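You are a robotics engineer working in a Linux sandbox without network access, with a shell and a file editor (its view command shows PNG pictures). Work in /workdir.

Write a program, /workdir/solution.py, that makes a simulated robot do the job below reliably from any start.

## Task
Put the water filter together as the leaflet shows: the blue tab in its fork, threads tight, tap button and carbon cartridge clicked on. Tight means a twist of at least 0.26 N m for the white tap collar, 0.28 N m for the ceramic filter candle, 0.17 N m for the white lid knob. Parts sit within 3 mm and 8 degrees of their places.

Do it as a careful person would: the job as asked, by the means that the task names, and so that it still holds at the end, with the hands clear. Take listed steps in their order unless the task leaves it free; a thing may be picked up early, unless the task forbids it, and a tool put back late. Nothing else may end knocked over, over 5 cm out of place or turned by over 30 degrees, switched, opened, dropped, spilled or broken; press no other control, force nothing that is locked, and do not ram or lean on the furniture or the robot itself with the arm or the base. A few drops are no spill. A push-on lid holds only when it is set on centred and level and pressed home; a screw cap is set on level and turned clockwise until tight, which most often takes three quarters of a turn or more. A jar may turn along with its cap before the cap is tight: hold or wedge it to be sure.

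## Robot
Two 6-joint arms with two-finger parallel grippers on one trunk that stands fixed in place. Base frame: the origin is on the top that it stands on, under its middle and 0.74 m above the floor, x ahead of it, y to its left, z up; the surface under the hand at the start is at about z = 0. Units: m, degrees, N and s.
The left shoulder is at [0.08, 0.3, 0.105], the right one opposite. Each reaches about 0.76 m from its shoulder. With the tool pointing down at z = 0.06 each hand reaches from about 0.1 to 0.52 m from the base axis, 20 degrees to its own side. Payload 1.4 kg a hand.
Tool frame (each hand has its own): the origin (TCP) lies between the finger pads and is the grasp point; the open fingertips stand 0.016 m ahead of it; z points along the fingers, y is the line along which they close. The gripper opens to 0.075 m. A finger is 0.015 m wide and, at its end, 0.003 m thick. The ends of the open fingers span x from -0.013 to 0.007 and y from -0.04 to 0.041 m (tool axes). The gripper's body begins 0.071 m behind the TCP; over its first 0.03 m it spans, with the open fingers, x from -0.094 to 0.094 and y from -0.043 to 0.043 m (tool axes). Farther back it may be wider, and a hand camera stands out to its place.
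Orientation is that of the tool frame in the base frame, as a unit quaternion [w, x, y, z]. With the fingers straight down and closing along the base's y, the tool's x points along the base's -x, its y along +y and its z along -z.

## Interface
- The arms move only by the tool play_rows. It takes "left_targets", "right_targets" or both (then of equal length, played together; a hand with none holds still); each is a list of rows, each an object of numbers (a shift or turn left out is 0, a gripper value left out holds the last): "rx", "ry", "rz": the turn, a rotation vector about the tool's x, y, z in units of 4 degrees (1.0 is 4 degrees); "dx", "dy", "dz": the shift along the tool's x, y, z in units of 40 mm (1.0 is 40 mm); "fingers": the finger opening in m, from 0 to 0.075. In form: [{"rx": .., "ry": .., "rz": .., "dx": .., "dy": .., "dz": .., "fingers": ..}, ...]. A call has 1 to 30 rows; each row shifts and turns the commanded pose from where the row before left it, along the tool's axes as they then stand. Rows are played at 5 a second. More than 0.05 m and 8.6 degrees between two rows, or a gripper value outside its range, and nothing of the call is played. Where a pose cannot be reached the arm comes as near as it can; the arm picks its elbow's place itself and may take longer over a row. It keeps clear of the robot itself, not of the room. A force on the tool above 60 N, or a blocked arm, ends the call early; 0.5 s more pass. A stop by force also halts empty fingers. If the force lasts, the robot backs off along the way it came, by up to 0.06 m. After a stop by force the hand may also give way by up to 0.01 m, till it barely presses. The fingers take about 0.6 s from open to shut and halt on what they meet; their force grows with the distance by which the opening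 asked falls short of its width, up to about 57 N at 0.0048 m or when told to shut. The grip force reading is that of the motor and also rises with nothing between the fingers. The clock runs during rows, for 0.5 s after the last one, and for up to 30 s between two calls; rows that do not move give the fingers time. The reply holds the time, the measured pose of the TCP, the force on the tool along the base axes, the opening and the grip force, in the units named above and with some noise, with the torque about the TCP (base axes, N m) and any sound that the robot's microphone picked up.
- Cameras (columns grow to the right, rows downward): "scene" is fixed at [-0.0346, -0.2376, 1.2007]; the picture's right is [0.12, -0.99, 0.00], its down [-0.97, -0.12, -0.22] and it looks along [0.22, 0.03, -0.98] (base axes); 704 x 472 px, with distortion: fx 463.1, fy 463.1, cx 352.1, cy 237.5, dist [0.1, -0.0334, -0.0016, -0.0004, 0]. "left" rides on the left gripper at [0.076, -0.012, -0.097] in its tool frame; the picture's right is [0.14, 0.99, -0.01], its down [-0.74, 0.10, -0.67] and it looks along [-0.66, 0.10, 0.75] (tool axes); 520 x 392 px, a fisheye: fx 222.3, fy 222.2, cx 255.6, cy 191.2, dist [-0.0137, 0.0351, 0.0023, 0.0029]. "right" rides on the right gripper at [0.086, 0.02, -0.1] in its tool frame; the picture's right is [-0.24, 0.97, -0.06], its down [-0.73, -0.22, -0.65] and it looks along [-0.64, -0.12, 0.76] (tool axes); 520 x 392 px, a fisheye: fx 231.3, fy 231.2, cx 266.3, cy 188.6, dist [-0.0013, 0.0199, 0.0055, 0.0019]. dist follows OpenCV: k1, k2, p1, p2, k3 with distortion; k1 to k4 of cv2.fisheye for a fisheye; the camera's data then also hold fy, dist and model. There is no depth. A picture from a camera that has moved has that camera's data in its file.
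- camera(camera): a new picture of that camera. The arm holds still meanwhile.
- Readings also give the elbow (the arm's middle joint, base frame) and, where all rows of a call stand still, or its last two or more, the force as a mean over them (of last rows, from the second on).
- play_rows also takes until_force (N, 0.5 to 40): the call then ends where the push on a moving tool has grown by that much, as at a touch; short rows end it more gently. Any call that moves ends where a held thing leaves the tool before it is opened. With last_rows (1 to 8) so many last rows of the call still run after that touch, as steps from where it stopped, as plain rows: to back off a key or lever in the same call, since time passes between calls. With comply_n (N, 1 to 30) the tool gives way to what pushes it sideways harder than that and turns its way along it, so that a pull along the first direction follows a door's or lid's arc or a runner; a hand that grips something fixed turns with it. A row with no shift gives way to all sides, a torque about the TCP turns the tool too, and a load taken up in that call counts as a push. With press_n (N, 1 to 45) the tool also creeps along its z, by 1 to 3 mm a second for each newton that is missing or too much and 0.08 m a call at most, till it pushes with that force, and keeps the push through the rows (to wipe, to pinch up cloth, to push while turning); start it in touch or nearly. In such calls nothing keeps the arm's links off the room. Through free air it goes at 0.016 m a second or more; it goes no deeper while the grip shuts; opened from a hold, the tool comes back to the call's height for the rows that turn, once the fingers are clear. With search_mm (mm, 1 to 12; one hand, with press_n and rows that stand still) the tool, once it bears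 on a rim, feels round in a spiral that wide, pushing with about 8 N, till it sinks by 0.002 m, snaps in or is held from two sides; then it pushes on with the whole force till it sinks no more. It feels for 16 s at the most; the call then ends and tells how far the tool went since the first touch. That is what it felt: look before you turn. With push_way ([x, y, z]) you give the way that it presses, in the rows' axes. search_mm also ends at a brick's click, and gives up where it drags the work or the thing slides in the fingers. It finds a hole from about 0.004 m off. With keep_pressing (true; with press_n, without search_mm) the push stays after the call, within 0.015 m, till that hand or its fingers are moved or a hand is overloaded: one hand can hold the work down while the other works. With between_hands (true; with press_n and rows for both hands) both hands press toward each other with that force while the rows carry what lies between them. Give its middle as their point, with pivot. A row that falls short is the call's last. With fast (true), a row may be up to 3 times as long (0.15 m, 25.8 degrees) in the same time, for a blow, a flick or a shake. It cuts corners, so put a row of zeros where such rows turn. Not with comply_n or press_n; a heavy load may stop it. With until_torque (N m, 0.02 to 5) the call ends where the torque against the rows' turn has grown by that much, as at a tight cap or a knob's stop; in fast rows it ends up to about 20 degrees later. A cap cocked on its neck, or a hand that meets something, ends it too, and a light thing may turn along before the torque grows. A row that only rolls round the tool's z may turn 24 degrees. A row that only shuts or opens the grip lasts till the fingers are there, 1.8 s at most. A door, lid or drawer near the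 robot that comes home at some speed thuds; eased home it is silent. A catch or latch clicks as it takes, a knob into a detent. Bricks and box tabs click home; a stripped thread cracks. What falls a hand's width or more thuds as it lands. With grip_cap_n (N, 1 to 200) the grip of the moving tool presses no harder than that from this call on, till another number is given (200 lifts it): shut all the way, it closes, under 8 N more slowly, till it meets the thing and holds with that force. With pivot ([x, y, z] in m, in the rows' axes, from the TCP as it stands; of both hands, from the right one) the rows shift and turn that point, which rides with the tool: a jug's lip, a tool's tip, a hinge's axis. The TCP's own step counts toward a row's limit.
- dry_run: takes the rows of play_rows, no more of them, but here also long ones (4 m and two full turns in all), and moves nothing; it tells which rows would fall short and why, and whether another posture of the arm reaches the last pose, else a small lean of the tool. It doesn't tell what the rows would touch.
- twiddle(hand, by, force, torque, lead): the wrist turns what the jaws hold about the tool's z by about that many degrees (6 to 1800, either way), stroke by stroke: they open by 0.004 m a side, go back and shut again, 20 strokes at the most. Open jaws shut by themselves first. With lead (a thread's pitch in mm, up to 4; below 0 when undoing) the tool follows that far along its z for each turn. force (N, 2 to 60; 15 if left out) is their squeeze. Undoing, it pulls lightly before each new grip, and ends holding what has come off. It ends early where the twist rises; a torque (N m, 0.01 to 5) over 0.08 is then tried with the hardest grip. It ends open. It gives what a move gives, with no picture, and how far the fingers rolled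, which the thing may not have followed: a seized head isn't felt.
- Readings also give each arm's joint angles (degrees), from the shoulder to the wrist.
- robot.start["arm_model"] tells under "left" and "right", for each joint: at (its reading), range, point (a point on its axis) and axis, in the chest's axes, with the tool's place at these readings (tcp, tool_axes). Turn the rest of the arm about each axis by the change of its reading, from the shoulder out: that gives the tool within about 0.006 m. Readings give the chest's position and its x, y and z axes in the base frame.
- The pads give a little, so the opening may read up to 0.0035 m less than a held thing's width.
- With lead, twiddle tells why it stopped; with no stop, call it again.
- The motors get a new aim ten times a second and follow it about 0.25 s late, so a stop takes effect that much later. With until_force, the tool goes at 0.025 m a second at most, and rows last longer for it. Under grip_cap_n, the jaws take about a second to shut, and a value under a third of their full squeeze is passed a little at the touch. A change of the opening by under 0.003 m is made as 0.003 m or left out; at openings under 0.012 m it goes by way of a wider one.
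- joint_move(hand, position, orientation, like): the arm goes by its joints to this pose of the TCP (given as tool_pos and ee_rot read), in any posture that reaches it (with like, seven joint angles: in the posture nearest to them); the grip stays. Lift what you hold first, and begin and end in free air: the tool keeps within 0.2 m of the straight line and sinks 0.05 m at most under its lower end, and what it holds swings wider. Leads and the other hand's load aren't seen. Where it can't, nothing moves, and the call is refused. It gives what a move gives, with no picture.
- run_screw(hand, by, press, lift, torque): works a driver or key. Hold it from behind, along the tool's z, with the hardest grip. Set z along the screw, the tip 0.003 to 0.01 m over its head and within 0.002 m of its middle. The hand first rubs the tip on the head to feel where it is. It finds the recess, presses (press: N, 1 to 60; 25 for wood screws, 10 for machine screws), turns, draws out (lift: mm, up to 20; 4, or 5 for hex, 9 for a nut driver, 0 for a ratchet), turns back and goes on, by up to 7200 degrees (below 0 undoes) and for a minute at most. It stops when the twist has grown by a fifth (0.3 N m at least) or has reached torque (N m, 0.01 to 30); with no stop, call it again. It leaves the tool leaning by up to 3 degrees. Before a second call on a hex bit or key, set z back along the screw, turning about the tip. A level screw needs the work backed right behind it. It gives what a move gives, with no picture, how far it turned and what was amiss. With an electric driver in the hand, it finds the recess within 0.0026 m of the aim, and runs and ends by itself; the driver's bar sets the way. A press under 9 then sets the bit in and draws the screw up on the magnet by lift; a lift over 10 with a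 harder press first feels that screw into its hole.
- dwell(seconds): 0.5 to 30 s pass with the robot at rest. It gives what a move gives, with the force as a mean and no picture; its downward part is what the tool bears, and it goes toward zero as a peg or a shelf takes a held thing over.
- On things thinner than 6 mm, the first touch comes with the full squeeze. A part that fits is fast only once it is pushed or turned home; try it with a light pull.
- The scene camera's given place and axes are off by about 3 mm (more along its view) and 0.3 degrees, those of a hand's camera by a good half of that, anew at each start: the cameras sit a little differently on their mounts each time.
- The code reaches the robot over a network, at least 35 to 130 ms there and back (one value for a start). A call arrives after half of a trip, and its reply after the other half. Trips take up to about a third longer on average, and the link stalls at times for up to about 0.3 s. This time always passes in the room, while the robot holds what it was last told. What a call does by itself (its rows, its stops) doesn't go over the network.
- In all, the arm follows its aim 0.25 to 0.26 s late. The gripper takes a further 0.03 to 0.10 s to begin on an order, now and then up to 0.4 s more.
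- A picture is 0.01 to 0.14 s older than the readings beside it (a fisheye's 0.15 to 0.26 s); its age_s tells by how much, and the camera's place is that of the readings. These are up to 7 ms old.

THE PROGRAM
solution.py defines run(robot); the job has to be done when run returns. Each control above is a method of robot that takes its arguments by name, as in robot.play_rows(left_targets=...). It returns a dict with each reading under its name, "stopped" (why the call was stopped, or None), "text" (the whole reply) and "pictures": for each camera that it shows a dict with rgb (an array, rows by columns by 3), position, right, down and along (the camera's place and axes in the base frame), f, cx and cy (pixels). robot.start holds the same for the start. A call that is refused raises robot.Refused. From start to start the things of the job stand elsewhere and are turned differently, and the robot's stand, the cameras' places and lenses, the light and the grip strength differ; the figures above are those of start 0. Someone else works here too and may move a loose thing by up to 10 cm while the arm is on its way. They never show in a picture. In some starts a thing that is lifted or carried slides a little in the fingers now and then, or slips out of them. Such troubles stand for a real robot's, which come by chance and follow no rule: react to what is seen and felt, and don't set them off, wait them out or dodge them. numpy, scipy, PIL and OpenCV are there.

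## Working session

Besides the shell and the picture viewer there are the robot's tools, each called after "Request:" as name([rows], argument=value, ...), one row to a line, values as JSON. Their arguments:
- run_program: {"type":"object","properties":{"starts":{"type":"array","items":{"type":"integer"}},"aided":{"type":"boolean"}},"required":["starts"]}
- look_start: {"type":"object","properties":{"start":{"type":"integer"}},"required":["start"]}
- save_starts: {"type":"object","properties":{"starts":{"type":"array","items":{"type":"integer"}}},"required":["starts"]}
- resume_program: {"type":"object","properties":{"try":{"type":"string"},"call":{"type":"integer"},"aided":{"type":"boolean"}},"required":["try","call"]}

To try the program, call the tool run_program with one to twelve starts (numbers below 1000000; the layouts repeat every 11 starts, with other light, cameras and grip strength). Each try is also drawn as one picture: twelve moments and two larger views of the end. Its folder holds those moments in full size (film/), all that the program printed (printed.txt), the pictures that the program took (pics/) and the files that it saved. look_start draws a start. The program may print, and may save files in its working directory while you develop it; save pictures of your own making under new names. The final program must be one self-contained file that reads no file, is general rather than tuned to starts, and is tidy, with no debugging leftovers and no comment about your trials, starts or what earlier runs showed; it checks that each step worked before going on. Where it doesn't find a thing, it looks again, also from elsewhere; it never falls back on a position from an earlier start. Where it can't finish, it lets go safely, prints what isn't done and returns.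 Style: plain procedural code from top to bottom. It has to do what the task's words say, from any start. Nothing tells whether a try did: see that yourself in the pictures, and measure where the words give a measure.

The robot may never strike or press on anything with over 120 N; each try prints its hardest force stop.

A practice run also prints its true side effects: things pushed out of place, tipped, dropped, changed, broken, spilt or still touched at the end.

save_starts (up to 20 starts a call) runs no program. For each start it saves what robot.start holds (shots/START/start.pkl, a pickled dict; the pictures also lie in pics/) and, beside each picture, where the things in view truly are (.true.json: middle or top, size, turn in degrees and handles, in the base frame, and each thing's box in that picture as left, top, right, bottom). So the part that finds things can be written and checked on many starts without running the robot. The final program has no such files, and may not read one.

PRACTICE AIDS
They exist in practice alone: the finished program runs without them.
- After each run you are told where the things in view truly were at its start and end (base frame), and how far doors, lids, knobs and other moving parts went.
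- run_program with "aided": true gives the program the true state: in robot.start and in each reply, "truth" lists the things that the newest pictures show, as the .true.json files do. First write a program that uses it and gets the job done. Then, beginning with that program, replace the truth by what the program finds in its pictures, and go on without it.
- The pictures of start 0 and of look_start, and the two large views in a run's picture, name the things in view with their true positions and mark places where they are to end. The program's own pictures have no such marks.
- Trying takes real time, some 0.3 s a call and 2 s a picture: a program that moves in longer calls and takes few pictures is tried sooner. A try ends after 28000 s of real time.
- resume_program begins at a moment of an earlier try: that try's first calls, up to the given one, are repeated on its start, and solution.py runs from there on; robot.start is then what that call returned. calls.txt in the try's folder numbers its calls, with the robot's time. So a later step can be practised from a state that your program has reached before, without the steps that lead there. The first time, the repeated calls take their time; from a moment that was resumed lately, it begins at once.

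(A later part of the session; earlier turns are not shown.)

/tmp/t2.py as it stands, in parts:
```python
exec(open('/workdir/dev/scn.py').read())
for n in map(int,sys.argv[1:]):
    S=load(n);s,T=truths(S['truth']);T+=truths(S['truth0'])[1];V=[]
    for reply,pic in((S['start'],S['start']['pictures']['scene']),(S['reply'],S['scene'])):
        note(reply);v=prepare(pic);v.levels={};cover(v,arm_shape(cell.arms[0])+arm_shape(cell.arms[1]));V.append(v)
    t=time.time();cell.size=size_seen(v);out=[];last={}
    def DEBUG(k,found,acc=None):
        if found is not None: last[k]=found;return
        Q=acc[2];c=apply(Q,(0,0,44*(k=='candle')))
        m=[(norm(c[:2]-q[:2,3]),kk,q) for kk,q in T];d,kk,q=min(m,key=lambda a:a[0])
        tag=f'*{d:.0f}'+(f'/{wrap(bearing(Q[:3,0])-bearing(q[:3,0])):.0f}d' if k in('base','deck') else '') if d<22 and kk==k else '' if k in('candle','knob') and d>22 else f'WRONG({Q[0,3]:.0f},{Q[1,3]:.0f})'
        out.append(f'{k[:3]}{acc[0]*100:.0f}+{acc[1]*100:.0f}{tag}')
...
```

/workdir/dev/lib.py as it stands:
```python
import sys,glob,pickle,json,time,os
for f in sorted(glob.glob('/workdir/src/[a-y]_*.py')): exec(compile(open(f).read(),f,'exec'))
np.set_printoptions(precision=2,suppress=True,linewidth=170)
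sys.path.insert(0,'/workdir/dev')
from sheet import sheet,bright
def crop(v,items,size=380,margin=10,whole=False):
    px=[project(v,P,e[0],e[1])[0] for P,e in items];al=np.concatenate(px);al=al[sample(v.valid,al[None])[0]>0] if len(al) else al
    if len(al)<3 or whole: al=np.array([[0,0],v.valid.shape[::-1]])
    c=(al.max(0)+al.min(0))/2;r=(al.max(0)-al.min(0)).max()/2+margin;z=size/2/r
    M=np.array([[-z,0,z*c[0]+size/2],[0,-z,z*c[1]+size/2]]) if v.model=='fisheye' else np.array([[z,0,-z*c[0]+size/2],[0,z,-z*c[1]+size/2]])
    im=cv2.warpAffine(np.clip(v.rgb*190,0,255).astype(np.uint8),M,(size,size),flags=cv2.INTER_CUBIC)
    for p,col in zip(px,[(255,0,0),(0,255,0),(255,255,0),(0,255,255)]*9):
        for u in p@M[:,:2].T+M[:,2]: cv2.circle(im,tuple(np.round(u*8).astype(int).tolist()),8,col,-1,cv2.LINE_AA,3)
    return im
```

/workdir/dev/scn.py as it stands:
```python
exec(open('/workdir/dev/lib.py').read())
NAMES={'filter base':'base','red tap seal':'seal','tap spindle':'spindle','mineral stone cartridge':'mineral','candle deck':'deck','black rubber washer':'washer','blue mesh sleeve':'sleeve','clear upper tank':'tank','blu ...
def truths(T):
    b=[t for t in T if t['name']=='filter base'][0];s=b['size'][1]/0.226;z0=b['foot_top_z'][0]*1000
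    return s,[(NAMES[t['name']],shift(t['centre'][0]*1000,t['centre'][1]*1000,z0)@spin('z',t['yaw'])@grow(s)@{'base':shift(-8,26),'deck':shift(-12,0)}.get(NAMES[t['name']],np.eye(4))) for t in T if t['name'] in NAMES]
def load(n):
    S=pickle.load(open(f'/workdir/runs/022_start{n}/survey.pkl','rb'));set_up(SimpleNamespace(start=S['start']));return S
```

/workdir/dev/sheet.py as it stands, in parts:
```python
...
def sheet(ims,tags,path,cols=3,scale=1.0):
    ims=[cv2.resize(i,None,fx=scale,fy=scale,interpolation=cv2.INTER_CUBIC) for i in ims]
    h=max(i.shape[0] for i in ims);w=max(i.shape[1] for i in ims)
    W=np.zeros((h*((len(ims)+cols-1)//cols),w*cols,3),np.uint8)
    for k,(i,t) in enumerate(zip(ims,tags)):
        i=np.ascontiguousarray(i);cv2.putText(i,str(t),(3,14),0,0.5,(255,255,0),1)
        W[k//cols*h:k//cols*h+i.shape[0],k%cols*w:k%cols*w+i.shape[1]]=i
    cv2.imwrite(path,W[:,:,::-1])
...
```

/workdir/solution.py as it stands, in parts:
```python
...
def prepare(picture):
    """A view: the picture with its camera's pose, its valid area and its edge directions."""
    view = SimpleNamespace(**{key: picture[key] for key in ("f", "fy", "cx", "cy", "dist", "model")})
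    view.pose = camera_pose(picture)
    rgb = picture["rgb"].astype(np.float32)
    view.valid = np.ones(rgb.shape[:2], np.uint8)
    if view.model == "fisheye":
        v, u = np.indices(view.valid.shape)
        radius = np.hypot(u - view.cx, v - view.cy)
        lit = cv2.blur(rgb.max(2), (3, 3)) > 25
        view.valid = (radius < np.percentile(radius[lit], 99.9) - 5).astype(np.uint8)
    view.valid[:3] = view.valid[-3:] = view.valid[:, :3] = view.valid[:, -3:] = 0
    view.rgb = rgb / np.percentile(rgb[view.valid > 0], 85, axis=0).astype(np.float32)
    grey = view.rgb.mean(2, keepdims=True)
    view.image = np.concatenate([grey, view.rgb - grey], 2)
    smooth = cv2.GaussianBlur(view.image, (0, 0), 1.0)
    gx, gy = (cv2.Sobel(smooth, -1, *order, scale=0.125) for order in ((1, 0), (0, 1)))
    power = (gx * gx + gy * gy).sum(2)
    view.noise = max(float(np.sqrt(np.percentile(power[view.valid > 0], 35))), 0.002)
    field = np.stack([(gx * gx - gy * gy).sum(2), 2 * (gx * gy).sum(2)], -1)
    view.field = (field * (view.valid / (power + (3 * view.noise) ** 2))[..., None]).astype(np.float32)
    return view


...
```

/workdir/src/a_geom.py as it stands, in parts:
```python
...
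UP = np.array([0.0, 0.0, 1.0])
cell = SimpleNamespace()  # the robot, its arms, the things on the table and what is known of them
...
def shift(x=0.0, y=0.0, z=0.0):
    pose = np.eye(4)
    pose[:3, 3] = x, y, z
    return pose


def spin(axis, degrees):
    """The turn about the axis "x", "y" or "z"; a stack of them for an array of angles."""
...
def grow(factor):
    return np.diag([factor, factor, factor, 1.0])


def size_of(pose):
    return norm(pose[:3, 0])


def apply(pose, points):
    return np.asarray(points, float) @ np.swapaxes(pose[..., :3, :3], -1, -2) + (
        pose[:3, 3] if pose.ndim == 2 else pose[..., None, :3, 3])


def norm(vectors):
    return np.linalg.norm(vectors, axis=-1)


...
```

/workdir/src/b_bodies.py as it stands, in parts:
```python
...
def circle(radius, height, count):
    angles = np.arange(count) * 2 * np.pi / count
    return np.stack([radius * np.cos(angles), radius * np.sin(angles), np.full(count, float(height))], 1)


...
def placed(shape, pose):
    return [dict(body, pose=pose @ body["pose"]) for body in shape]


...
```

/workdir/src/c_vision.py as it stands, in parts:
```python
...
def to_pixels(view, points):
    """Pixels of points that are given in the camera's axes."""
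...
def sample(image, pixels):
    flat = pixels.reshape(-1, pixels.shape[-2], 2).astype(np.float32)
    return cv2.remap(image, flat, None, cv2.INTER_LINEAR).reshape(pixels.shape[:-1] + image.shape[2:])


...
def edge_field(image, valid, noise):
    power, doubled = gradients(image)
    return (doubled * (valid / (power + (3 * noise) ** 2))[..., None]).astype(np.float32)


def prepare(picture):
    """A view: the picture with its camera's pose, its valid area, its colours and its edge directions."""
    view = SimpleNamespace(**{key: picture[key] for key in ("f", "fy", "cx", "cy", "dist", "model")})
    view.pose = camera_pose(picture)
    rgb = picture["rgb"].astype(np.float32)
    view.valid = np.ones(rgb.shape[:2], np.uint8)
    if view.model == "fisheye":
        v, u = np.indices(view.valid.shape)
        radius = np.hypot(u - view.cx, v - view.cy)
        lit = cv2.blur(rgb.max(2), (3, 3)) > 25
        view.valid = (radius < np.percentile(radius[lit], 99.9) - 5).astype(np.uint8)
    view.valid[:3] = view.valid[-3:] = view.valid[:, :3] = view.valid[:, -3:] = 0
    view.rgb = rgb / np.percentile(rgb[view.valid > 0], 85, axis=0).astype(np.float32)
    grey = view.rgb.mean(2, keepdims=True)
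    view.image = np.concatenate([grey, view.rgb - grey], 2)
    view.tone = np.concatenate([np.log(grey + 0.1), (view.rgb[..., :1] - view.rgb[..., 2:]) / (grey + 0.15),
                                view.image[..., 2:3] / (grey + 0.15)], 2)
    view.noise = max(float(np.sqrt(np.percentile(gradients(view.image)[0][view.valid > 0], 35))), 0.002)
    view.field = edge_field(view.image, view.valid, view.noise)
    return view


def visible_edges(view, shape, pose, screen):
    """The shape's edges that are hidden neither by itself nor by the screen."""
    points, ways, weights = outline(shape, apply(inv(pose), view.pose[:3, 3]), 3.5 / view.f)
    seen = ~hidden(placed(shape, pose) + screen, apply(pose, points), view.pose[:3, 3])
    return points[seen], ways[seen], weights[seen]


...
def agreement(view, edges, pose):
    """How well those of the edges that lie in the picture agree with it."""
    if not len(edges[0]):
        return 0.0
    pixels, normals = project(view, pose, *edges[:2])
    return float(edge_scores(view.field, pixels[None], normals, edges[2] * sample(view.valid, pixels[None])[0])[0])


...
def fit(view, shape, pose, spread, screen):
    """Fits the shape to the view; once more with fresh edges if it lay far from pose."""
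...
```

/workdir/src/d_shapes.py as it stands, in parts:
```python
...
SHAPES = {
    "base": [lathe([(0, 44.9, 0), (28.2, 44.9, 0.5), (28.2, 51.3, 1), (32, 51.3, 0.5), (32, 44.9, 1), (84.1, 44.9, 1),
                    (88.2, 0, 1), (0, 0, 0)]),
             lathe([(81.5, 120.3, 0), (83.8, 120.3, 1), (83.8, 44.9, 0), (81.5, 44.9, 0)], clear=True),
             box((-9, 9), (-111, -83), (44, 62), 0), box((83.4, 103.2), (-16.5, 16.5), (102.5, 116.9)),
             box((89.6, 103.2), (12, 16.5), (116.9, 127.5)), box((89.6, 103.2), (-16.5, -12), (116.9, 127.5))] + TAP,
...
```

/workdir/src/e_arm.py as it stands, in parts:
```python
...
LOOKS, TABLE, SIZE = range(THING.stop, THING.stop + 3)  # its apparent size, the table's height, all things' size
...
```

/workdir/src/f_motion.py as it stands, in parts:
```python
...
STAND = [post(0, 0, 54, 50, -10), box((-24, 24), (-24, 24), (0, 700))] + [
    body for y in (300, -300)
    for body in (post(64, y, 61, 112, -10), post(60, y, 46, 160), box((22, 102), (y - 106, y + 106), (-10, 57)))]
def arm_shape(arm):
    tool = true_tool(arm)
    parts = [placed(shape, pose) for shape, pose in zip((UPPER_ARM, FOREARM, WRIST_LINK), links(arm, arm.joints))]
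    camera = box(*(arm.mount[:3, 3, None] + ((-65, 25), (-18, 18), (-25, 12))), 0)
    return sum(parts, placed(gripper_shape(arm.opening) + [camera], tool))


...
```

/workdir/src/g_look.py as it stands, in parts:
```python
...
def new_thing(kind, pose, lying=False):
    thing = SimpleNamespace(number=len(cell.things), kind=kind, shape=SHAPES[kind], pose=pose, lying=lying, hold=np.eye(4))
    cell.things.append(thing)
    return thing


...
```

View /tmp/m.png

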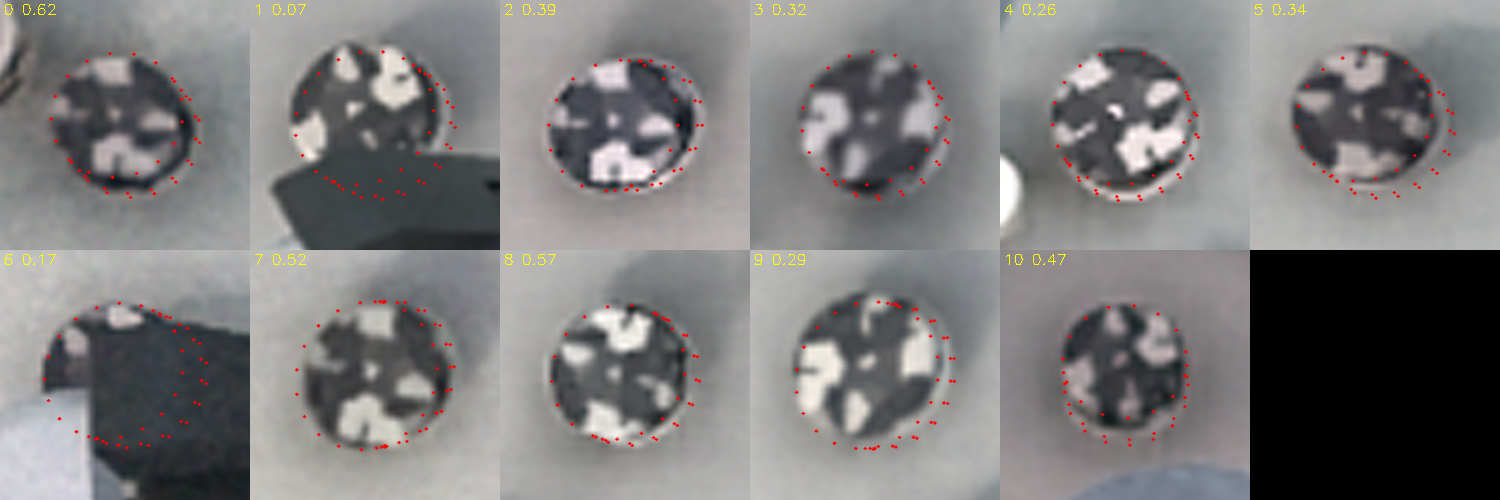

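```bash
cd /workdir; python3 - <<'E'
p='src/c_vision.py';s=open(p).read()
a=s.index('    view.tone = np.concatenate');b=s.index('    view.noise =')
s=s[:a]+s[b:]
s=s.replace("its valid area, its colours and its edge directions","its valid area and its edge directions")
open(p,'w').write(s)
E
cat > src/h_scene.py <<'E'


# ---------------------------------------------------------------- finding the things on the table

# Colours against the table's: brightness, red against blue, green; and how far each may be off.
PLAIN = np.array([(-0.05, -0.01, 0.0), (0.25, 0.07, 0.04)])
WHITE = np.array([(0.2, 0.03, 0.0), (0.22, 0.07, 0.04)])
GREY = np.array([(-0.55, -0.08, 0.0), (0.28, 0.09, 0.04)])
DARK = np.array([(-0.85, -0.06, 0.0), (0.4, 0.1, 0.04)])
BLACK = np.array([(-1.25, -0.12, 0.0), (0.3, 0.12, 0.05)])
HOLE = np.array([(-1.6, -0.2, 0.0), (0.55, 0.3, 0.12)])
BLUE = np.array([(-0.47, -0.96, -0.06), (0.3, 0.25, 0.12)])
MESH = np.array([(-0.42, -0.44, -0.03), (0.4, 0.2, 0.06)])
GLASS = np.array([(-0.15, -0.15, 0.01), (0.25, 0.12, 0.05)])
RED = np.array([(-0.55, 0.42, -0.12), (0.3, 0.25, 0.07)])
CLAY = np.array([(0.12, 0.27, 0.02), (0.25, 0.1, 0.04)])
# For each kind: how many there are, the least agreement of its edges and of its colours, its circles
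# (radius, height) that show from above, and circles of colour. The kinds that are hardest to mistake come first.
MARKS = {
    "lid": (1, 0.4, 0.6, [(86.8, 10)], [(35, 18, BLUE), (72, 14, BLUE)]),
    "deck": (1, 0.35, 0.6, [(79.9, 18.4), (87, 10)], [(25, 18.4, WHITE), (65, 18.4, WHITE)]),
    "base": (1, 0.42, 0.5, [(84.1, 44.9), (32, 51.3), (83.8, 120.3)], [(82, 85, GLASS)]),
    "tank": (1, 0.42, 0.5, [(83.4, 116.4), (83.4, 0)], [(82, 58, GLASS)]),
    "sleeve": (3, 0.5, 0.65, [(22.9, 69), (20.2, 69)], [(7, 69, HOLE), (21.5, 69, MESH)]),
    "washer": (3, 0.6, 0.65, [(16.8, 3), (5.9, 3)], [(11.5, 4.5, BLACK), (1, 2, GREY), (24, 0, PLAIN)]),
    "seal": (1, 0.45, 0.65, [(14.9, 3), (10.8, 3)], [(12.8, 4.6, RED), (22, 0, PLAIN)]),
    "button": (1, 0.65, 0.65, [(13.4, 14.6)], [(2, 18, BLUE), (8, 17, BLUE), (28, 0, PLAIN)]),
    "candle": (3, 0.3, 0.6, [], [(4, 37, CLAY), (14, 28, CLAY), (58, 0, PLAIN)]),
    "collar": (1, 0.65, 0.65, [(15.8, 20.3), (5.2, 20.3)], [(11, 20.3, WHITE), (1, 20.3, HOLE)]),
    "mineral": (1, 0.55, 0.65, [(27.3, 30.6), (12.4, 38)], [(20, 30.6, WHITE), (5, 39.3, WHITE)]),
    "knob": (1, 0.6, 0.65, [(17.3, 24.8)], [(2, 28.5, WHITE), (7, 28, WHITE), (12, 27, WHITE), (34, 0, PLAIN)]),
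    "carbon": (1, 0.25, 0.62, [(26.8, 28.4)], [(7, 29.6, DARK), (14, 29.6, DARK), (21, 29.6, DARK), (38, 20, PLAIN)]),
    "spindle": (1, 0.2, 0.65, [(9.3, 38)], [(0, 14, GREY), (0, 26, GREY), (5, 38, GREY), (0, 52, GREY), (19, 30, PLAIN)]),
}
LYING = shift(z=18.7) @ spin("y", 90) @ shift(z=-44)  # a candle on its side


def silhouette(view, shape, margin=2):
    """The pixels that the shape covers."""
    mask = np.zeros_like(view.valid)
    for body in shape:
        points = apply(inv(view.pose) @ body["pose"], body["points"])
        if points[:, 2].min() > 5:
            cv2.fillConvexPoly(mask, cv2.convexHull(to_pixels(view, points).clip(-999, 1999).astype(np.int32)), 1)
    return ndimage.binary_dilation(mask, iterations=margin)


def cover(view, shape):
    """Leaves out what the shape hides."""
    view.valid[silhouette(view, [body for body in shape if not body["clear"]])] = 0
    view.field *= view.valid[..., None]


def from_above(view, image, height=0):
    """The image laid on the table's map, as if all in it were at this height."""
    height = 4 * round(height / 4)
    if height not in view.levels:
        view.levels[height] = to_pixels(view, apply(inv(view.pose), MAP + (height + cell.errors[TABLE]) * UP))
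    return sample(image, view.levels[height])


def overview(view):
    """Readies a view for searching: leaves out the robot and takes the colours against the table's."""
    view.levels = {}
    cover(view, arm_shape(cell.arms[0]) + arm_shape(cell.arms[1]) + STAND)
    worktop = (from_above(view, view.valid) > 0) & (np.abs(MAP[..., :2] - (320, 0)) < (300, 650)).all(-1)
    columns, rows = view.levels[0][worktop][::7].T.astype(int)
    v, u = (np.indices(view.valid.shape).T - (rows.mean(), columns.mean())).T / view.f
    terms, shades = np.stack([u * 0 + 1, u, v, u * u, u * v, v * v], -1), np.log(view.rgb + 0.02)
    factors = np.r_[[np.median(shades[rows, columns], 0)], np.zeros((5, 3))]
    for within in (0.3, 0.2, 0.15, 0.1):
        plain = np.abs(shades[rows, columns] - terms[rows, columns] @ factors - within / 4).max(1) < within
        some = terms[rows[plain], columns[plain]]
        factors = np.linalg.solve(some.T @ some + np.diag([1e-6, 1, 1, 3, 3, 3]), some.T @ shades[rows[plain], columns[plain]])
    rgb = view.rgb / np.exp(terms @ factors)
    grey = rgb.mean(2) + 0.15
    view.tone = np.float32(np.stack([np.log(grey - 0.05) - 0.08, (rgb[..., 0] - rgb[..., 2]) / grey,
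                                     (rgb[..., 1] - rgb.mean(2)) / grey], -1))
    return view


def like(tones, valid, colour):
    """How well the tones agree with the colour, from 0 to 1."""
    return np.float32(np.where(valid, np.exp(-0.25 * (((tones - colour[0]) / colour[1]) ** 2).sum(-1)), 0.4))


def ring_means(image, radius):
    """The image's mean on a circle round each place of the map; of an edge field, what runs along the circle."""
    count = int(radius / PITCH) + 3
    offsets = PITCH * (np.arange(-count, count + 1)[:, None] * 1j + np.arange(-count, count + 1))
    ring = np.exp(-0.5 * ((np.abs(offsets) - radius) / 1.2) ** 2)
    if image.ndim == 2:
        return cv2.filter2D(image, -1, ring / ring.sum())
    kernel = ring / ring.sum() * np.exp(2j * np.angle(offsets))
    return cv2.filter2D(image[..., 0], -1, kernel.real) + cv2.filter2D(image[..., 1], -1, kernel.imag)


def likeness(view, kind, size):
    """For each place of the map, how much it looks like a thing of this kind."""
    rings, colours = MARKS[kind][3:]
    edges = [ring_means(edge_field(from_above(view, view.image, z), from_above(view, view.valid, z), view.noise), r * size)
             for r, z in rings]
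    shades = [ring_means(from_above(view, like(view.tone, view.valid, colour), z), r * size) for r, z, colour in colours]
    return np.mean(shades, 0) + sum(edges) / max(len(edges), 1)


def colour_match(view, kind, pose):
    """How well the colours agree with a thing of this kind at the pose, or at each of a stack."""
    marks = [(circle(radius, height, 12), colour) for radius, height, colour in MARKS[kind][4]]
    if kind == "candle":
        marks = [(np.concatenate([circle(radius, height, 4) for height in heights]), colour)
                 for radius, heights, colour in ((9, (23, 34, 45, 56, 65), CLAY), (6, (7, 85), WHITE))]
    if kind == "deck":
        marks.append((circle(5, 12, 4) + (99, 0, 0), BLUE))
    spots = [(to_pixels(view, apply(inv(view.pose) @ pose, points)), colour) for points, colour in marks]
    return np.mean([like(sample(view.tone, at), sample(view.valid, at), colour).mean(-1) for at, colour in spots], 0)


def candidates(view, kind):
    """The places that look most like a thing of this kind: each the agreement of edges and colours, and the pose."""
    shape, alike, found = SHAPES[kind], likeness(view, kind, cell.size), []
    best = alike.max()
    while len(found) < 3 * MARKS[kind][0] + 2 and alike.max() > best - 0.45:
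        place = MAP[np.unravel_index(alike.argmax(), alike.shape)]
        alike[norm(MAP - place) < 1.3 * shape[0]["high"][0] + 12] = -9
        poses = shift(*place + cell.errors[TABLE] * UP) @ spin("z", np.arange(0.0, 360.0, 5.0)) @ grow(cell.size)
        spread = np.eye(6)[:, (0, 1, 5)] * (2.5, 2.5, 3)
        if kind == "candle":
            turn = colour_match(view, kind, poses @ LYING).argmax()
            poses, spread = poses[[turn, turn - 36]] @ LYING, np.eye(6)[:, (1, 2, 3)] * (3, 6, 6)
        elif kind == "deck":
            poses = poses[[colour_match(view, kind, poses).argmax()]]
        elif kind == "base":
            poses = poses[np.argsort([agreement(view, visible_edges(view, shape[2:], pose, []), pose) for pose in poses])[-3:]]
        else:
            poses, spread = poses[:1], spread[:, :2]
        fitted = max((fit(view, shape, pose, spread, []) for pose in poses), key=lambda fitted: fitted.score)
        found.append((fitted.score, colour_match(view, kind, fitted.pose), fitted.pose))
    return found


def size_seen(views):
    """The size of the parts against their shapes, from the large round ones."""
    sizes = np.arange(0.82, 1.13, 0.02)
    merits = [sum(likeness(view, kind, size).max() for kind in ("lid", "tank") for view in views) for size in sizes]
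    return np.average(sizes, weights=np.exp(15 / len(views) * (np.array(merits) - max(merits))))


def footprint(thing):
    radius = 18 if thing.lying else thing.shape[0]["high"][0]
    return apply(thing.pose, (0, 0, 44 * thing.lying))[:2], radius * size_of(thing.pose)


def find_things(views):
    """Adds the things that are still missing and show in these views."""
    for kind, (count, edges, colours, _, _) in MARKS.items():
        found = [each for view in views for each in candidates(view, kind)]
        found.sort(key=lambda each: -each[0] - 0.6 * each[1])
        if DEBUG: DEBUG(kind,found)
        for score, colour, pose in found:
            thing = SimpleNamespace(shape=SHAPES[kind], pose=pose, lying=kind == "candle")
            middle, radius = footprint(thing)
            apart = all(norm(middle - footprint(it)[0]) > 0.8 * (radius + footprint(it)[1]) for it in cell.things)
            if score > edges and colour > colours and apart and sum(it.kind == kind for it in cell.things) < count:
                new_thing(kind, pose, thing.lying)
                if DEBUG: DEBUG(kind,None,(score,colour,pose))
                for view in views:
                    cover(view, placed(thing.shape, pose))
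E
sed -i 's/note(reply);v=prepare(pic);v.levels={};cover(v,arm_shape(cell.arms\[0\])+arm_shape(cell.arms\[1\]));V.append(v)/note(reply);v=overview(prepare(pic));V.append(v)/; s/size_seen(v)/size_seen(V[1:])/' /tmp/t2.py
export OMP_NUM_THREADS=1; python3 /tmp/t2.py 0 1 2 3 4 5 > /tmp/o1 2>&1 & python3 /tmp/t2.py 6 7 8 9 10 > /tmp/o2 2>&1; wait; cat /tmp/o1 /tmp/o2 | sed 's/array//g' | cut -c1-330
```

```text
== 0 size 0.997 1.0 14.8 lid93+70*7 dec58+81*12/-0d bas51+89*10/0d tan64+89*8 sle85+82*12 sle87+75*9 sle83+74*13 was89+87*11 was87+71*9 sea70+90*11 but89+85*9 can53+76 can50+74 col77+83*8 min68+92*7 kno83+90 car58+73*7 spi42+84*7
  MISSING washer [(0.89, 0.87, ([ 293., -514.])), (0.87, 0.86, ([ 293., -514.])), (0.87, 0.71, ([  89., -134.])), (0.73, 0.54, ([ 342., -497.]))] [([ 283., -512.]), ([  81., -131.]), ([ 34., 110.]), ([ 283., -512.]), ([  81., -131.]), ([ 34., 110.])]
  MISSING candle [(0.53, 0.76, ([ 306., -462.])), (0.53, 0.73, ([ 306., -462.])), (0.5, 0.74, ([ 394., -544.])), (0.51, 0.69, ([ 394., -544.]))] []
== 1 size 0.978 1.0 14.7 lid81+95*3 dec70+90*2/0d bas66+88*3/-1d tan69+92*1 sle92+88*3 sle88+83*5 sle83+77*3 was95+88*1 was92+93*4 was94+89*3 sea79+93*6 but94+97*2 can66+92 can67+78 can64+65 col87+72*2 min85+96*1 car45+73*3 spi27+80WRONG(259,238)
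  MISSING knob [(0.57, 0.8, ([ 255., -582.])), (0.55, 0.8, ([ 255., -582.])), (0.53, 0.74, ([606.,  79.])), (0.53, 0.72, ([ 320., -697.]))] []
== 2 size 0.895 0.898 14.2 lid81+89*4 dec72+87*6/0d bas75+84*4/0d tan72+95*3 sle94+78*5 sle91+73*3 sle90+73*7 was91+92*6 was92+90*5 was93+86*6 sea76+90*5 but97+99*4 can65+79 can60+86 can55+83 col94+71*4 min76+79*5 kno97+87 car51+73*5 spi57+81*9
== 3 size 0.945 0.956 14.2 lid67+85*5 dec68+83*6/0d bas73+90*3/-0d tan75+95*7 sle91+93*4 sle87+90*5 sle86+85*6 was91+89*6 was89+90*6 sea74+67*8 but97+93*5 can62+86 can44+70*7 can43+72 col94+93*5 min88+71*5 kno97+92 car45+77*21 spi49+91*6
  MISSING washer [(0.91, 0.89, ([339., 152.])), (0.9, 0.89, ([339., 152.])), (0.89, 0.9, ([ 311., -306.])), (0.89, 0.89, ([ 311., -306.]))] [([337., 147.]), ([ 132., -417.]), ([ 308., -311.]), ([337., 147.]), ([ 308., -311.])]
== 4 size 0.949 0.96 15.1 lid81+89*5 dec64+98*3/-1d bas74+92*4/0d tan70+91*3 sle89+91*5 sle86+83*4 sle86+75*4 was93+88*3 was91+89*4 was85+84*3 sea86+94*5 but97+95*4 can74+94 can73+74 can57+76 col94+76*4 min86+90*4 kno97+95 car42+72*6 spi43+81*5
== 5 size 0.869 0.885 14.6 lid83+85*5 dec66+96*2/-0d bas62+88*4/-1d tan75+87*4 sle92+92*5 sle85+93*5 sle88+89*4 was95+90*6 was95+88*7 was94+84*6 sea83+92*6 but92+90*5 can71+77 can59+69 can45+66 col85+94*5 min92+84*6 kno92+93 car53+79WRONG(408,601) spi51+85*8
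== 6 size 0.968 0.969 14.3 lid78+88*9 dec60+95*13/0d bas60+95*9/0d tan68+84*11 sle83+90*9 sle87+74*10 sle81+83*8 was93+89*9 was92+86*9 was90+84*10 sea82+91*9 but94+93*9 can54+91 can57+85 can54+78 col80+87*10 min71+80*10 spi42+95*9
  MISSING knob [(0.46, 0.82, ([620., 199.])), (0.44, 0.79, ([621., 200.])), (0.4, 0.83, ([ 334., -507.])), (0.39, 0.78, ([ 210., -573.]))] []
  MISSING carbon [(0.49, 0.58, ([154.,  80.])), (0.48, 0.55, ([623., -76.])), (0.44, 0.57, ([624., -75.])), (0.4, 0.55, ([ 206., -562.]))] [([146., 404.]), ([146., 404.])]
== 7 size 0.966 0.978 15.3 lid78+86*8 dec61+82*4/-0d bas63+92*6/-0d tan64+92*5 sle84+89*5 sle87+82*6 sle83+87*4 was93+91*6 was91+87*5 was88+86*3 sea81+97*4 but96+91*6 can72+85 can57+86 col89+83*5 min87+89*7 kno93+94 car48+79*5 spi26+86*8
  MISSING candle [(0.72, 0.85, ([ 215., -113.])), (0.57, 0.86, ([166., 175.])), (0.51, 0.86, ([ 136., -155.])), (0.23, 0.64, ([205., -68.]))] []
== 8 size 0.872 0.894 13.9 lid82+81*10 dec69+86*12/0d bas70+94*9/0d tan73+92*10 sle90+81*6 sle84+77*14 sle82+72*15 was91+94*10 was91+90*12 was89+90*12 sea69+91*13 but94+87*6 can61+91 can61+84 can58+86 col94+81*6 min85+93*7 kno96+95 car51+77*9 spi46+90*14
== 9 size 0.947 0.969 15.1 lid82+90*11 dec68+91*12/-1d bas65+89*10/-0d tan68+90*10 sle84+90*10 sle91+72*8 sle82+77*14 was93+93*9 was94+91*10 was93+90*10 sea78+87*12 but96+96*8 can60+74*12 can55+74 can52+69 col95+96*7 min89+96*7 kno94+94 car60+73WRONG(164,595) spi38+84*12
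== 10 size 0.937 0.947 15.0 dec78+95*2/0d bas70+85*0/-0d tan79+87*1 sle91+86*4 sle90+71*3 was94+88*2 was92+87*2 was88+84*2 sea78+65WRONG(390,-247) but87+87*1 can70+89*5 can65+93 can62+91 col84+75*1 min77+96*1 kno92+86 car41+82*4 spi30+70*13
  MISSING lid [(0.8, 0.58, ([607., 689.])), (0.79, 0.55, ([607., 690.]))] [([607., 690.]), ([607., 690.])]
  MISSING sleeve [(0.91, 0.86, ([156.,  13.])), (0.9, 0.82, ([156.,  13.])), (0.9, 0.71, ([145., 487.]))] [([146., 378.]), ([154.,   9.]), ([143., 485.]), ([146., 378.]), ([154.,   9.]), ([143., 485.])]
```

```bash
cd /workdir; cat > /tmp/t3.py <<'E'
exec(open('/workdir/dev/scn.py').read())
ims=[];tags=[]
for n in (3,5,9,7,10,1):
    S=load(n);s,T=truths(S['truth']);v=prepare(S['scene']);things,size=pickle.load(open(f'/tmp/things{n}.pkl','rb'))
    for kind in ('carbon','spindle'):
        q=[q for k,q in T if k==kind][0];t=[t for t in things if t.kind==kind][0];print(n,kind,q[:2,3],t.pose[:2,3])
        ims.append(crop(v,[(Q,visible_edges(v,SHAPES[kind],Q,[])) for Q in (t.pose,q)],size=250,margin=8));tags.append(f'{n}')
sheet(ims,tags,'/tmp/m.png',cols=6)
E
python3 /tmp/t3.py
```

```text
3 carbon [391. 362.] [372.07 370.68]
3 spindle [ 463. -379.] [ 466.87 -374.06]
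5 carbon [402. 625.] [408.26 600.84]
5 spindle [309. -53.] [310.27 -44.91]
9 carbon [158. 627.] [163.75 594.61]
9 spindle [514. 300.] [502.45 297.83]
7 carbon [259. 620.] [257.14 615.03]
7 spindle [492. 260.] [484.04 260.47]
10 carbon [483. 358.] [479.76 356.31]
10 spindle [328. -95.] [318.45 -86.32]
1 carbon [263. 350.] [265.52 350.28]
1 spindle [152.  49.] [259.23 238.01]
```

View /tmp/m.png

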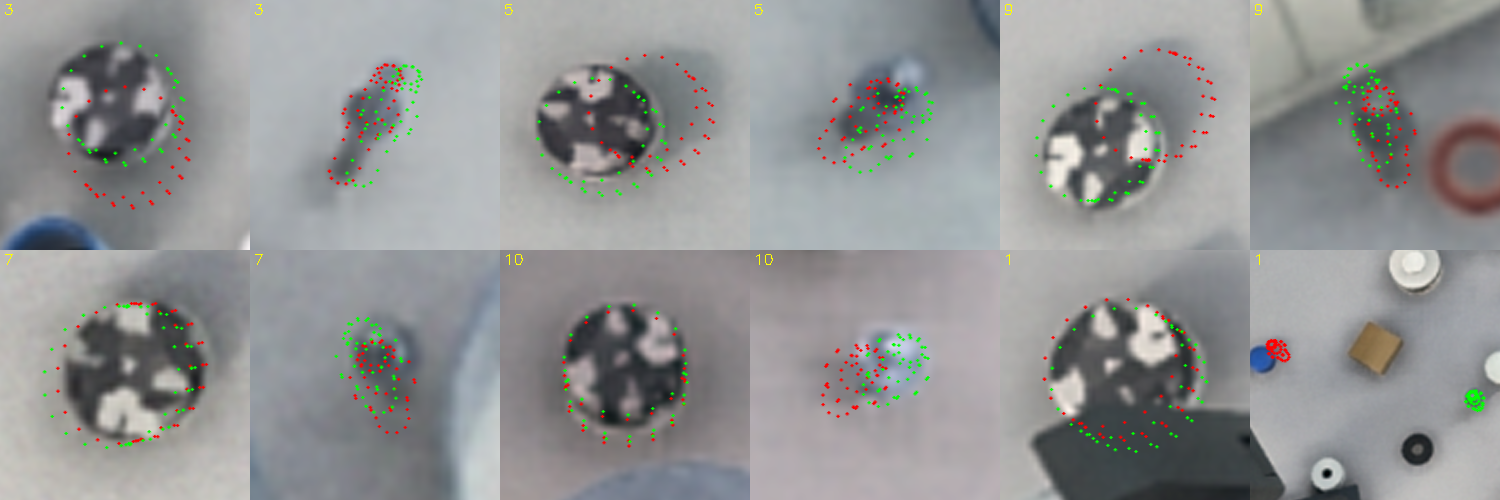

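```bash
cd /workdir; python3 - <<'E'
p='src/h_scene.py';s=open(p).read()
s=s.replace("DARK = np.array([(-0.85, -0.06, 0.0), (0.4, 0.1, 0.04)])","DARK = np.array([(-1.0, -0.06, 0.0), (0.3, 0.1, 0.04)])")
s=s.replace('''    view.levels = {}
''','''    view.levels, view.noise = {}, max(view.noise, NF)
    view.field = edge_field(view.image, view.valid, view.noise)
''')
s=s.replace('''    v, u = (np.indices(view.valid.shape).T - (rows.mean(), columns.mean())).T / view.f
''','''    v, u = (np.indices(view.valid.shape).T - (rows.mean(), columns.mean())).T.clip(-0.55 * view.f, 0.55 * view.f) / view.f
''')
s=s.replace('"lid": (1, 0.4, 0.6','"lid": (1, 0.4, 0.45').replace('"carbon": (1, 0.25, 0.62','"carbon": (1, 0.25, 0.5')
a=s.index('def find_things')
s=s[:a]+'''def find_thing(views, kind):
    """Adds the likeliest further thing of this kind that shows in the views; gives it, or None."""
    found = [each for view in views for each in candidates(view, kind)]
    found.sort(key=lambda each: -each[0] - 0.8 * each[1])
    if DEBUG: DEBUG(kind,found)
    for score, colour, pose in found:
        middle, radius = footprint(SimpleNamespace(shape=SHAPES[kind], pose=pose, lying=kind == "candle"))
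        apart = all(norm(middle - footprint(it)[0]) > 0.8 * (radius + footprint(it)[1]) for it in cell.things)
        if score > MARKS[kind][1] and colour > MARKS[kind][2] and apart:
            if DEBUG: DEBUG(kind,None,(score,colour,pose))
            for view in views:
                cover(view, placed(SHAPES[kind], pose))
            return new_thing(kind, pose, kind == "candle")


def find_things(views):
    for kind, marks in MARKS.items():
        while sum(it.kind == kind for it in cell.things) < marks[0] and find_thing(views, kind):
            pass
'''
s=s.replace("len(found) < 3 * MARKS[kind][0] + 2","len(found) < 5")
open(p,'w').write(s)
E
sed -i 's/^for n in map/NF=0.012\nfor n in map/' /tmp/t2.py
export OMP_NUM_THREADS=1; python3 /tmp/t2.py 0 1 2 3 4 5 > /tmp/o1 2>&1 & python3 /tmp/t2.py 6 7 8 9 10 > /tmp/o2 2>&1; wait; cat /tmp/o1 /tmp/o2 | sed 's/array//g' | cut -c1-330
```

```text
== 0 size 1.001 1.0 19.5 lid88+70*8 dec49+81*12/-0d tan49+89*9 sle78+84*12 sle80+74*9 sle76+75*13 was83+87*11 was79+71*9 sea62+90*11 but84+85*9 can44+76 can40+74 col71+83*8 min61+93*7 kno71+90 car61+63*9 spi39+84*7
  MISSING base [(0.39, 0.88, ([ 432., -184.])), (0.4, 0.76, ([ 432., -183.])), (0.22, 0.9, ([477.,  47.])), (0.21, 0.88, ([478.,  47.]))] [([ 422.63, -182.46]), ([ 422.63, -182.46])]
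  MISSING washer [(0.65, 0.54, ([ 342., -497.])), (0.66, 0.51, ([ 342., -497.])), (0.53, 0.62, ([ 355., -832.])), (0.5, 0.64, ([ 355., -832.]))] [([ 283., -512.]), ([  81., -131.]), ([ 34., 110.]), ([ 283., -512.]), ([  81., -131.]), ([ 34., 110.])]
  MISSING candle [(0.11, 0.51, ([123.,   4.])), (0.21, 0.33, ([ 593., -842.])), (0.08, 0.49, ([128., -27.])), (0.18, 0.29, ([ 505., -838.]))] []
== 1 size 0.99 1.0 19.4 lid74+95*4 dec58+91*2/-0d bas47+89*2/-0d sle83+89*3 sle77+83*5 sle68+80*3 was87+88*1 was83+93*4 was85+89*3 sea66+93*6 but86+97*2 can57+92 can54+79 can51+65 col85+70*2 min71+96*1 car39+58*2
  MISSING tank [(0.36, 0.91, ([476., 131.])), (0.36, 0.91, ([476., 131.]))] [([477., 133.]), ([477., 133.])]
  MISSING knob [(0.47, 0.81, ([ 255., -582.])), (0.44, 0.81, ([ 255., -582.])), (0.43, 0.73, ([ 321., -697.])), (0.39, 0.77, ([ 254., -709.]))] []
  MISSING spindle [(0.17, 0.79, ([259., 237.])), (0.14, 0.78, ([260., 237.])), (0.09, 0.68, ([631.,  40.])), (0.09, 0.67, ([626.,  39.]))] [([152.,  49.]), ([152.,  49.])]
== 2 size 0.905 0.898 17.2 lid73+89*4 dec57+86*6/-0d bas60+84*4/-0d sle86+79*5 sle81+77*7 sle81+72*3 was82+92*6 was86+86*6 was80+90*5 sea60+92*5 but91+98*4 can57+86 can60+79 can52+83 col92+67*4 min66+79*5 kno90+87 car42+57*5 spi37+79*9
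  MISSING tank [(0.4, 0.95, ([427., 287.])), (0.1, 0.67, ([ 690., -224.])), (0.1, 0.64, ([ 230., -174.])), (0.05, 0.71, ([733., 603.]))] [([425., 285.]), ([425., 285.])]
== 3 size 0.953 0.956 18.0 lid59+85*5 dec50+83*6/0d bas53+90*4/-0d tan43+95*5 sle79+91*4 sle76+89*5 sle73+85*6 was82+90*6 was73+89*6 sea60+74*5 but91+93*5 can49+86 can38+71*7 col87+93*5 min72+72*5 kno92+92 car27+61*6 spi42+91*6
  MISSING washer [(0.88, 0.3, ([258., 303.])), (0.58, 0.51, ([ 139., -318.])), (0.56, 0.51, ([ 139., -318.])), (0.4, 0.62, ([ 228., -659.]))] [([337., 147.]), ([ 132., -417.]), ([ 308., -311.]), ([337., 147.]), ([ 308., -311.])]
  MISSING candle [(0.32, 0.35, ([ 203., -250.])), (0.29, 0.38, ([ 201., -250.])), (0.31, 0.35, ([ 468., -761.])), (0.26, 0.41, ([ 367., -809.]))] [([ 332., -173.])]
== 4 size 0.964 0.96 19.1 lid73+88*5 dec52+99*4/0d bas56+92*5/-0d tan44+71*4 sle80+88*5 sle74+82*4 sle76+72*4 was83+89*4 was83+88*4 was78+84*3 sea70+94*5 but91+95*4 can66+95 can59+74 can50+77 col90+75*4 min75+90*4 kno91+95 car36+57*6 spi40+81*5
== 5 size 0.878 0.885 19.6 lid73+85*5 dec55+96*3/-1d tan48+87*3 sle81+92*6 sle71+93*5 sle73+90*4 was84+90*6 was84+88*7 was82+83*6 sea69+92*6 but85+90*5 can58+77 can42+69 can42+66 col73+94*5 min75+84*6 kno76+93 car49+67*5 spi40+86*8
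  MISSING base [(0.38, 0.88, ([382., 242.])), (0.15, 0.87, ([549., 357.])), (0.3, 0.6, ([382., 242.])), (0.13, 0.64, ([325., 407.]))] [([377.7 , 241.22]), ([377.7 , 241.22])]
== 6 size 0.974 0.969 17.6 lid71+88*9 dec52+95*13/0d bas46+94*9/0d tan49+85*10 sle72+91*9 sle79+75*10 sle69+83*8 was88+89*9 was83+86*9 was82+84*10 sea70+92*9 but88+93*9 can47+90 can52+86 can34+75 col74+87*10 min61+80*10 spi39+95*9
  MISSING knob [(0.4, 0.82, ([621., 200.])), (0.38, 0.79, ([ 210., -577.])), (0.38, 0.79, ([621., 200.])), (0.32, 0.82, ([ 333., -507.]))] []
  MISSING carbon [(0.25, 0.75, ([ 681., -358.])), (0.22, 0.75, ([-79., 497.])), (0.21, 0.76, ([-79., 570.])), (0.21, 0.74, ([-79., 499.]))] [([146., 404.]), ([146., 404.])]
== 7 size 0.976 0.978 18.6 lid71+84*8 dec45+83*4/-0d bas46+92*7/-1d tan44+88*6 sle80+81*6 sle74+88*4 sle74+86*4 was86+90*6 was82+87*5 was79+86*3 sea66+97*4 but91+91*6 can63+86 can46+86 col79+83*5 min78+90*7 kno84+94 car43+65*5
  MISSING candle [(0.25, 0.74, ([293., -47.])), (0.18, 0.6, ([291., -38.])), (0.14, 0.63, ([204., -69.])), (0.14, 0.44, ([ 353., -513.]))] []
  MISSING spindle [(0.18, 0.87, ([484., 260.])), (0.31, 0.56, ([730., 332.])), (0.13, 0.55, ([685., 293.])), (0.23, 0.42, ([ 212., -586.]))] [([492., 260.]), ([492., 260.])]
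== 8 size 0.888 0.894 16.6 lid76+81*10 dec58+86*11/-1d bas51+94*9/0d tan45+92*10 sle84+78*6 sle75+82*13 sle73+76*14 was82+94*10 was80+90*12 was77+90*12 sea58+94*13 but88+88*6 can54+91 can47+87 can45+83 col89+82*6 min76+93*7 kno93+92 car47+60*7 spi29+89*7
== 9 size 0.961 0.969 20.2 lid72+90*11 dec52+91*11/-1d bas43+88*9/-0d sle83+73*7 sle65+93*12 sle69+76*15 was85+91*10 was78+93*9 was79+90*10 sea56+88*12 but87+96*9 can45+75*12 can32+86 can38+70 col90+96*7 min77+96*7 kno84+94 car31+59*7 spi25+84*12
  MISSING tank [(0.36, 0.93, ([403., 426.])), (0.32, 0.89, ([404., 426.])), (0.06, 0.84, ([793., 726.])), (0.05, 0.82, ([797., 677.]))] [([413., 429.]), ([413., 429.])]
== 10 size 0.95 0.947 20.0 lid73+58*1 dec59+95*2/-1d bas54+85*1/0d tan46+88*2 sle81+88*4 sle82+70*2 was86+88*3 was80+87*2 was75+85*2 sea70+65WRONG(389,-248) but82+87*2 can63+89*6 can59+93 can59+91 col81+75*1 min63+96*1 kno77+91 car34+69*3
  MISSING sleeve [(0.46, 0.46, ([141., -53.])), (0.56, 0.32, ([616.,  86.])), (0.54, 0.33, ([616.,  86.])), (0.34, 0.46, ([ 39., 576.]))] [([146., 378.]), ([154.,   9.]), ([143., 485.]), ([146., 378.]), ([154.,   9.]), ([143., 485.])]
  MISSING spindle [(0.05, 0.86, ([ 677., -373.])), (0.02, 0.82, ([ 675., -341.])), (0.34, 0.4, ([ 314., -396.])), (0.3, 0.38, ([741., 129.]))] [([328., -95.]), ([328., -95.])]
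```

```bash
cd /workdir; sed -i 's/^NF=0.012/NF=0.005/' /tmp/t2.py; sed -i "s/print('  MISSING',k,.*/print('  MISSING',k,[(round(a,2),round(float(b),2),Q[:2,3].round()) for a,b,Q in last[k][:2]])/" /tmp/t2.py
export OMP_NUM_THREADS=1; python3 /tmp/t2.py 0 1 2 3 4 5 > /tmp/o1 2>&1 & python3 /tmp/t2.py 6 7 8 9 10 > /tmp/o2 2>&1; wait; cat /tmp/o1 /tmp/o2 | sed 's/array//g; s/\(lid\|dec\|sle\|was\|but\|col\|min\|bas\|tan\)[0-9]*+[0-9]*\*[-0-9/d]* //g' | cut -c1-330
```

```text
== 0 size 0.997 1.0 18.7 sea70+90*11 can53+76 can50+74 kno83+90 car58+59*7 spi42+84*7
  MISSING washer [(0.73, 0.54, ([ 342., -497.])), (0.74, 0.51, ([ 342., -497.]))]
  MISSING candle [(0.21, 0.51, ([123.,   4.])), (0.11, 0.51, ([200., -29.]))]
== 1 size 0.979 1.0 17.8 sea78+93*6 can65+92 can66+78 can63+65 car45+60*2 spi26+80WRONG(259,238)
  MISSING knob [(0.56, 0.81, ([ 255., -582.])), (0.56, 0.8, ([ 255., -582.]))]
== 2 size 0.896 0.898 16.8 sea73+92*5 can60+86 can65+79 can55+83 kno96+87 car31+84WRONG(653,-445) spi55+81*9
== 3 size 0.946 0.956 17.2 sea73+67*8 can62+87 can44+70*7 can41+72 kno97+92 car38+61*20 spi49+91*6
  MISSING washer [(0.94, 0.3, ([258., 303.])), (0.69, 0.51, ([ 139., -318.]))]
== 4 size 0.95 0.96 19.6 sea85+94*5 can73+94 can72+74 can56+77 kno97+96 car42+57*6 spi43+81*5
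== 5 size 0.871 0.885 19.1 sea81+92*6 can70+77 can57+69 can45+66 kno90+93 car43+63WRONG(407,598) spi50+85*8
== 6 size 0.968 0.969 18.3 sea82+92*9 can54+91 can59+85 can54+78 car26+66WRONG(-80,143) spi42+95*9
  MISSING knob [(0.46, 0.82, ([620., 199.])), (0.44, 0.79, ([621., 200.]))]
== 7 size 0.966 0.978 17.9 sea81+97*4 can72+85 can57+86 kno93+94 car48+66*5 spi26+86*8
  MISSING candle [(0.23, 0.64, ([205., -68.])), (0.23, 0.59, ([289., -38.]))]
== 8 size 0.873 0.894 16.9 sea68+92*13 can61+91 can60+84 can57+86 kno96+95 car52+61*8 spi45+90*14
== 9 size 0.949 0.969 19.0 sea75+87*12 can59+74*12 can53+74 can51+70 kno93+94 car39+61*8 spi36+84*12
== 10 size 0.937 0.947 19.5 can70+89*5 can64+93 can62+91 kno91+86 car41+68WRONG(-80,117) spi29+71*13
  MISSING sleeve [(0.74, 0.48, ([142., -51.])), (0.72, 0.47, ([141., -51.]))]
  MISSING seal [(0.84, 0.62, ([ 389., -249.])), (0.78, 0.65, ([ 390., -247.]))]
```

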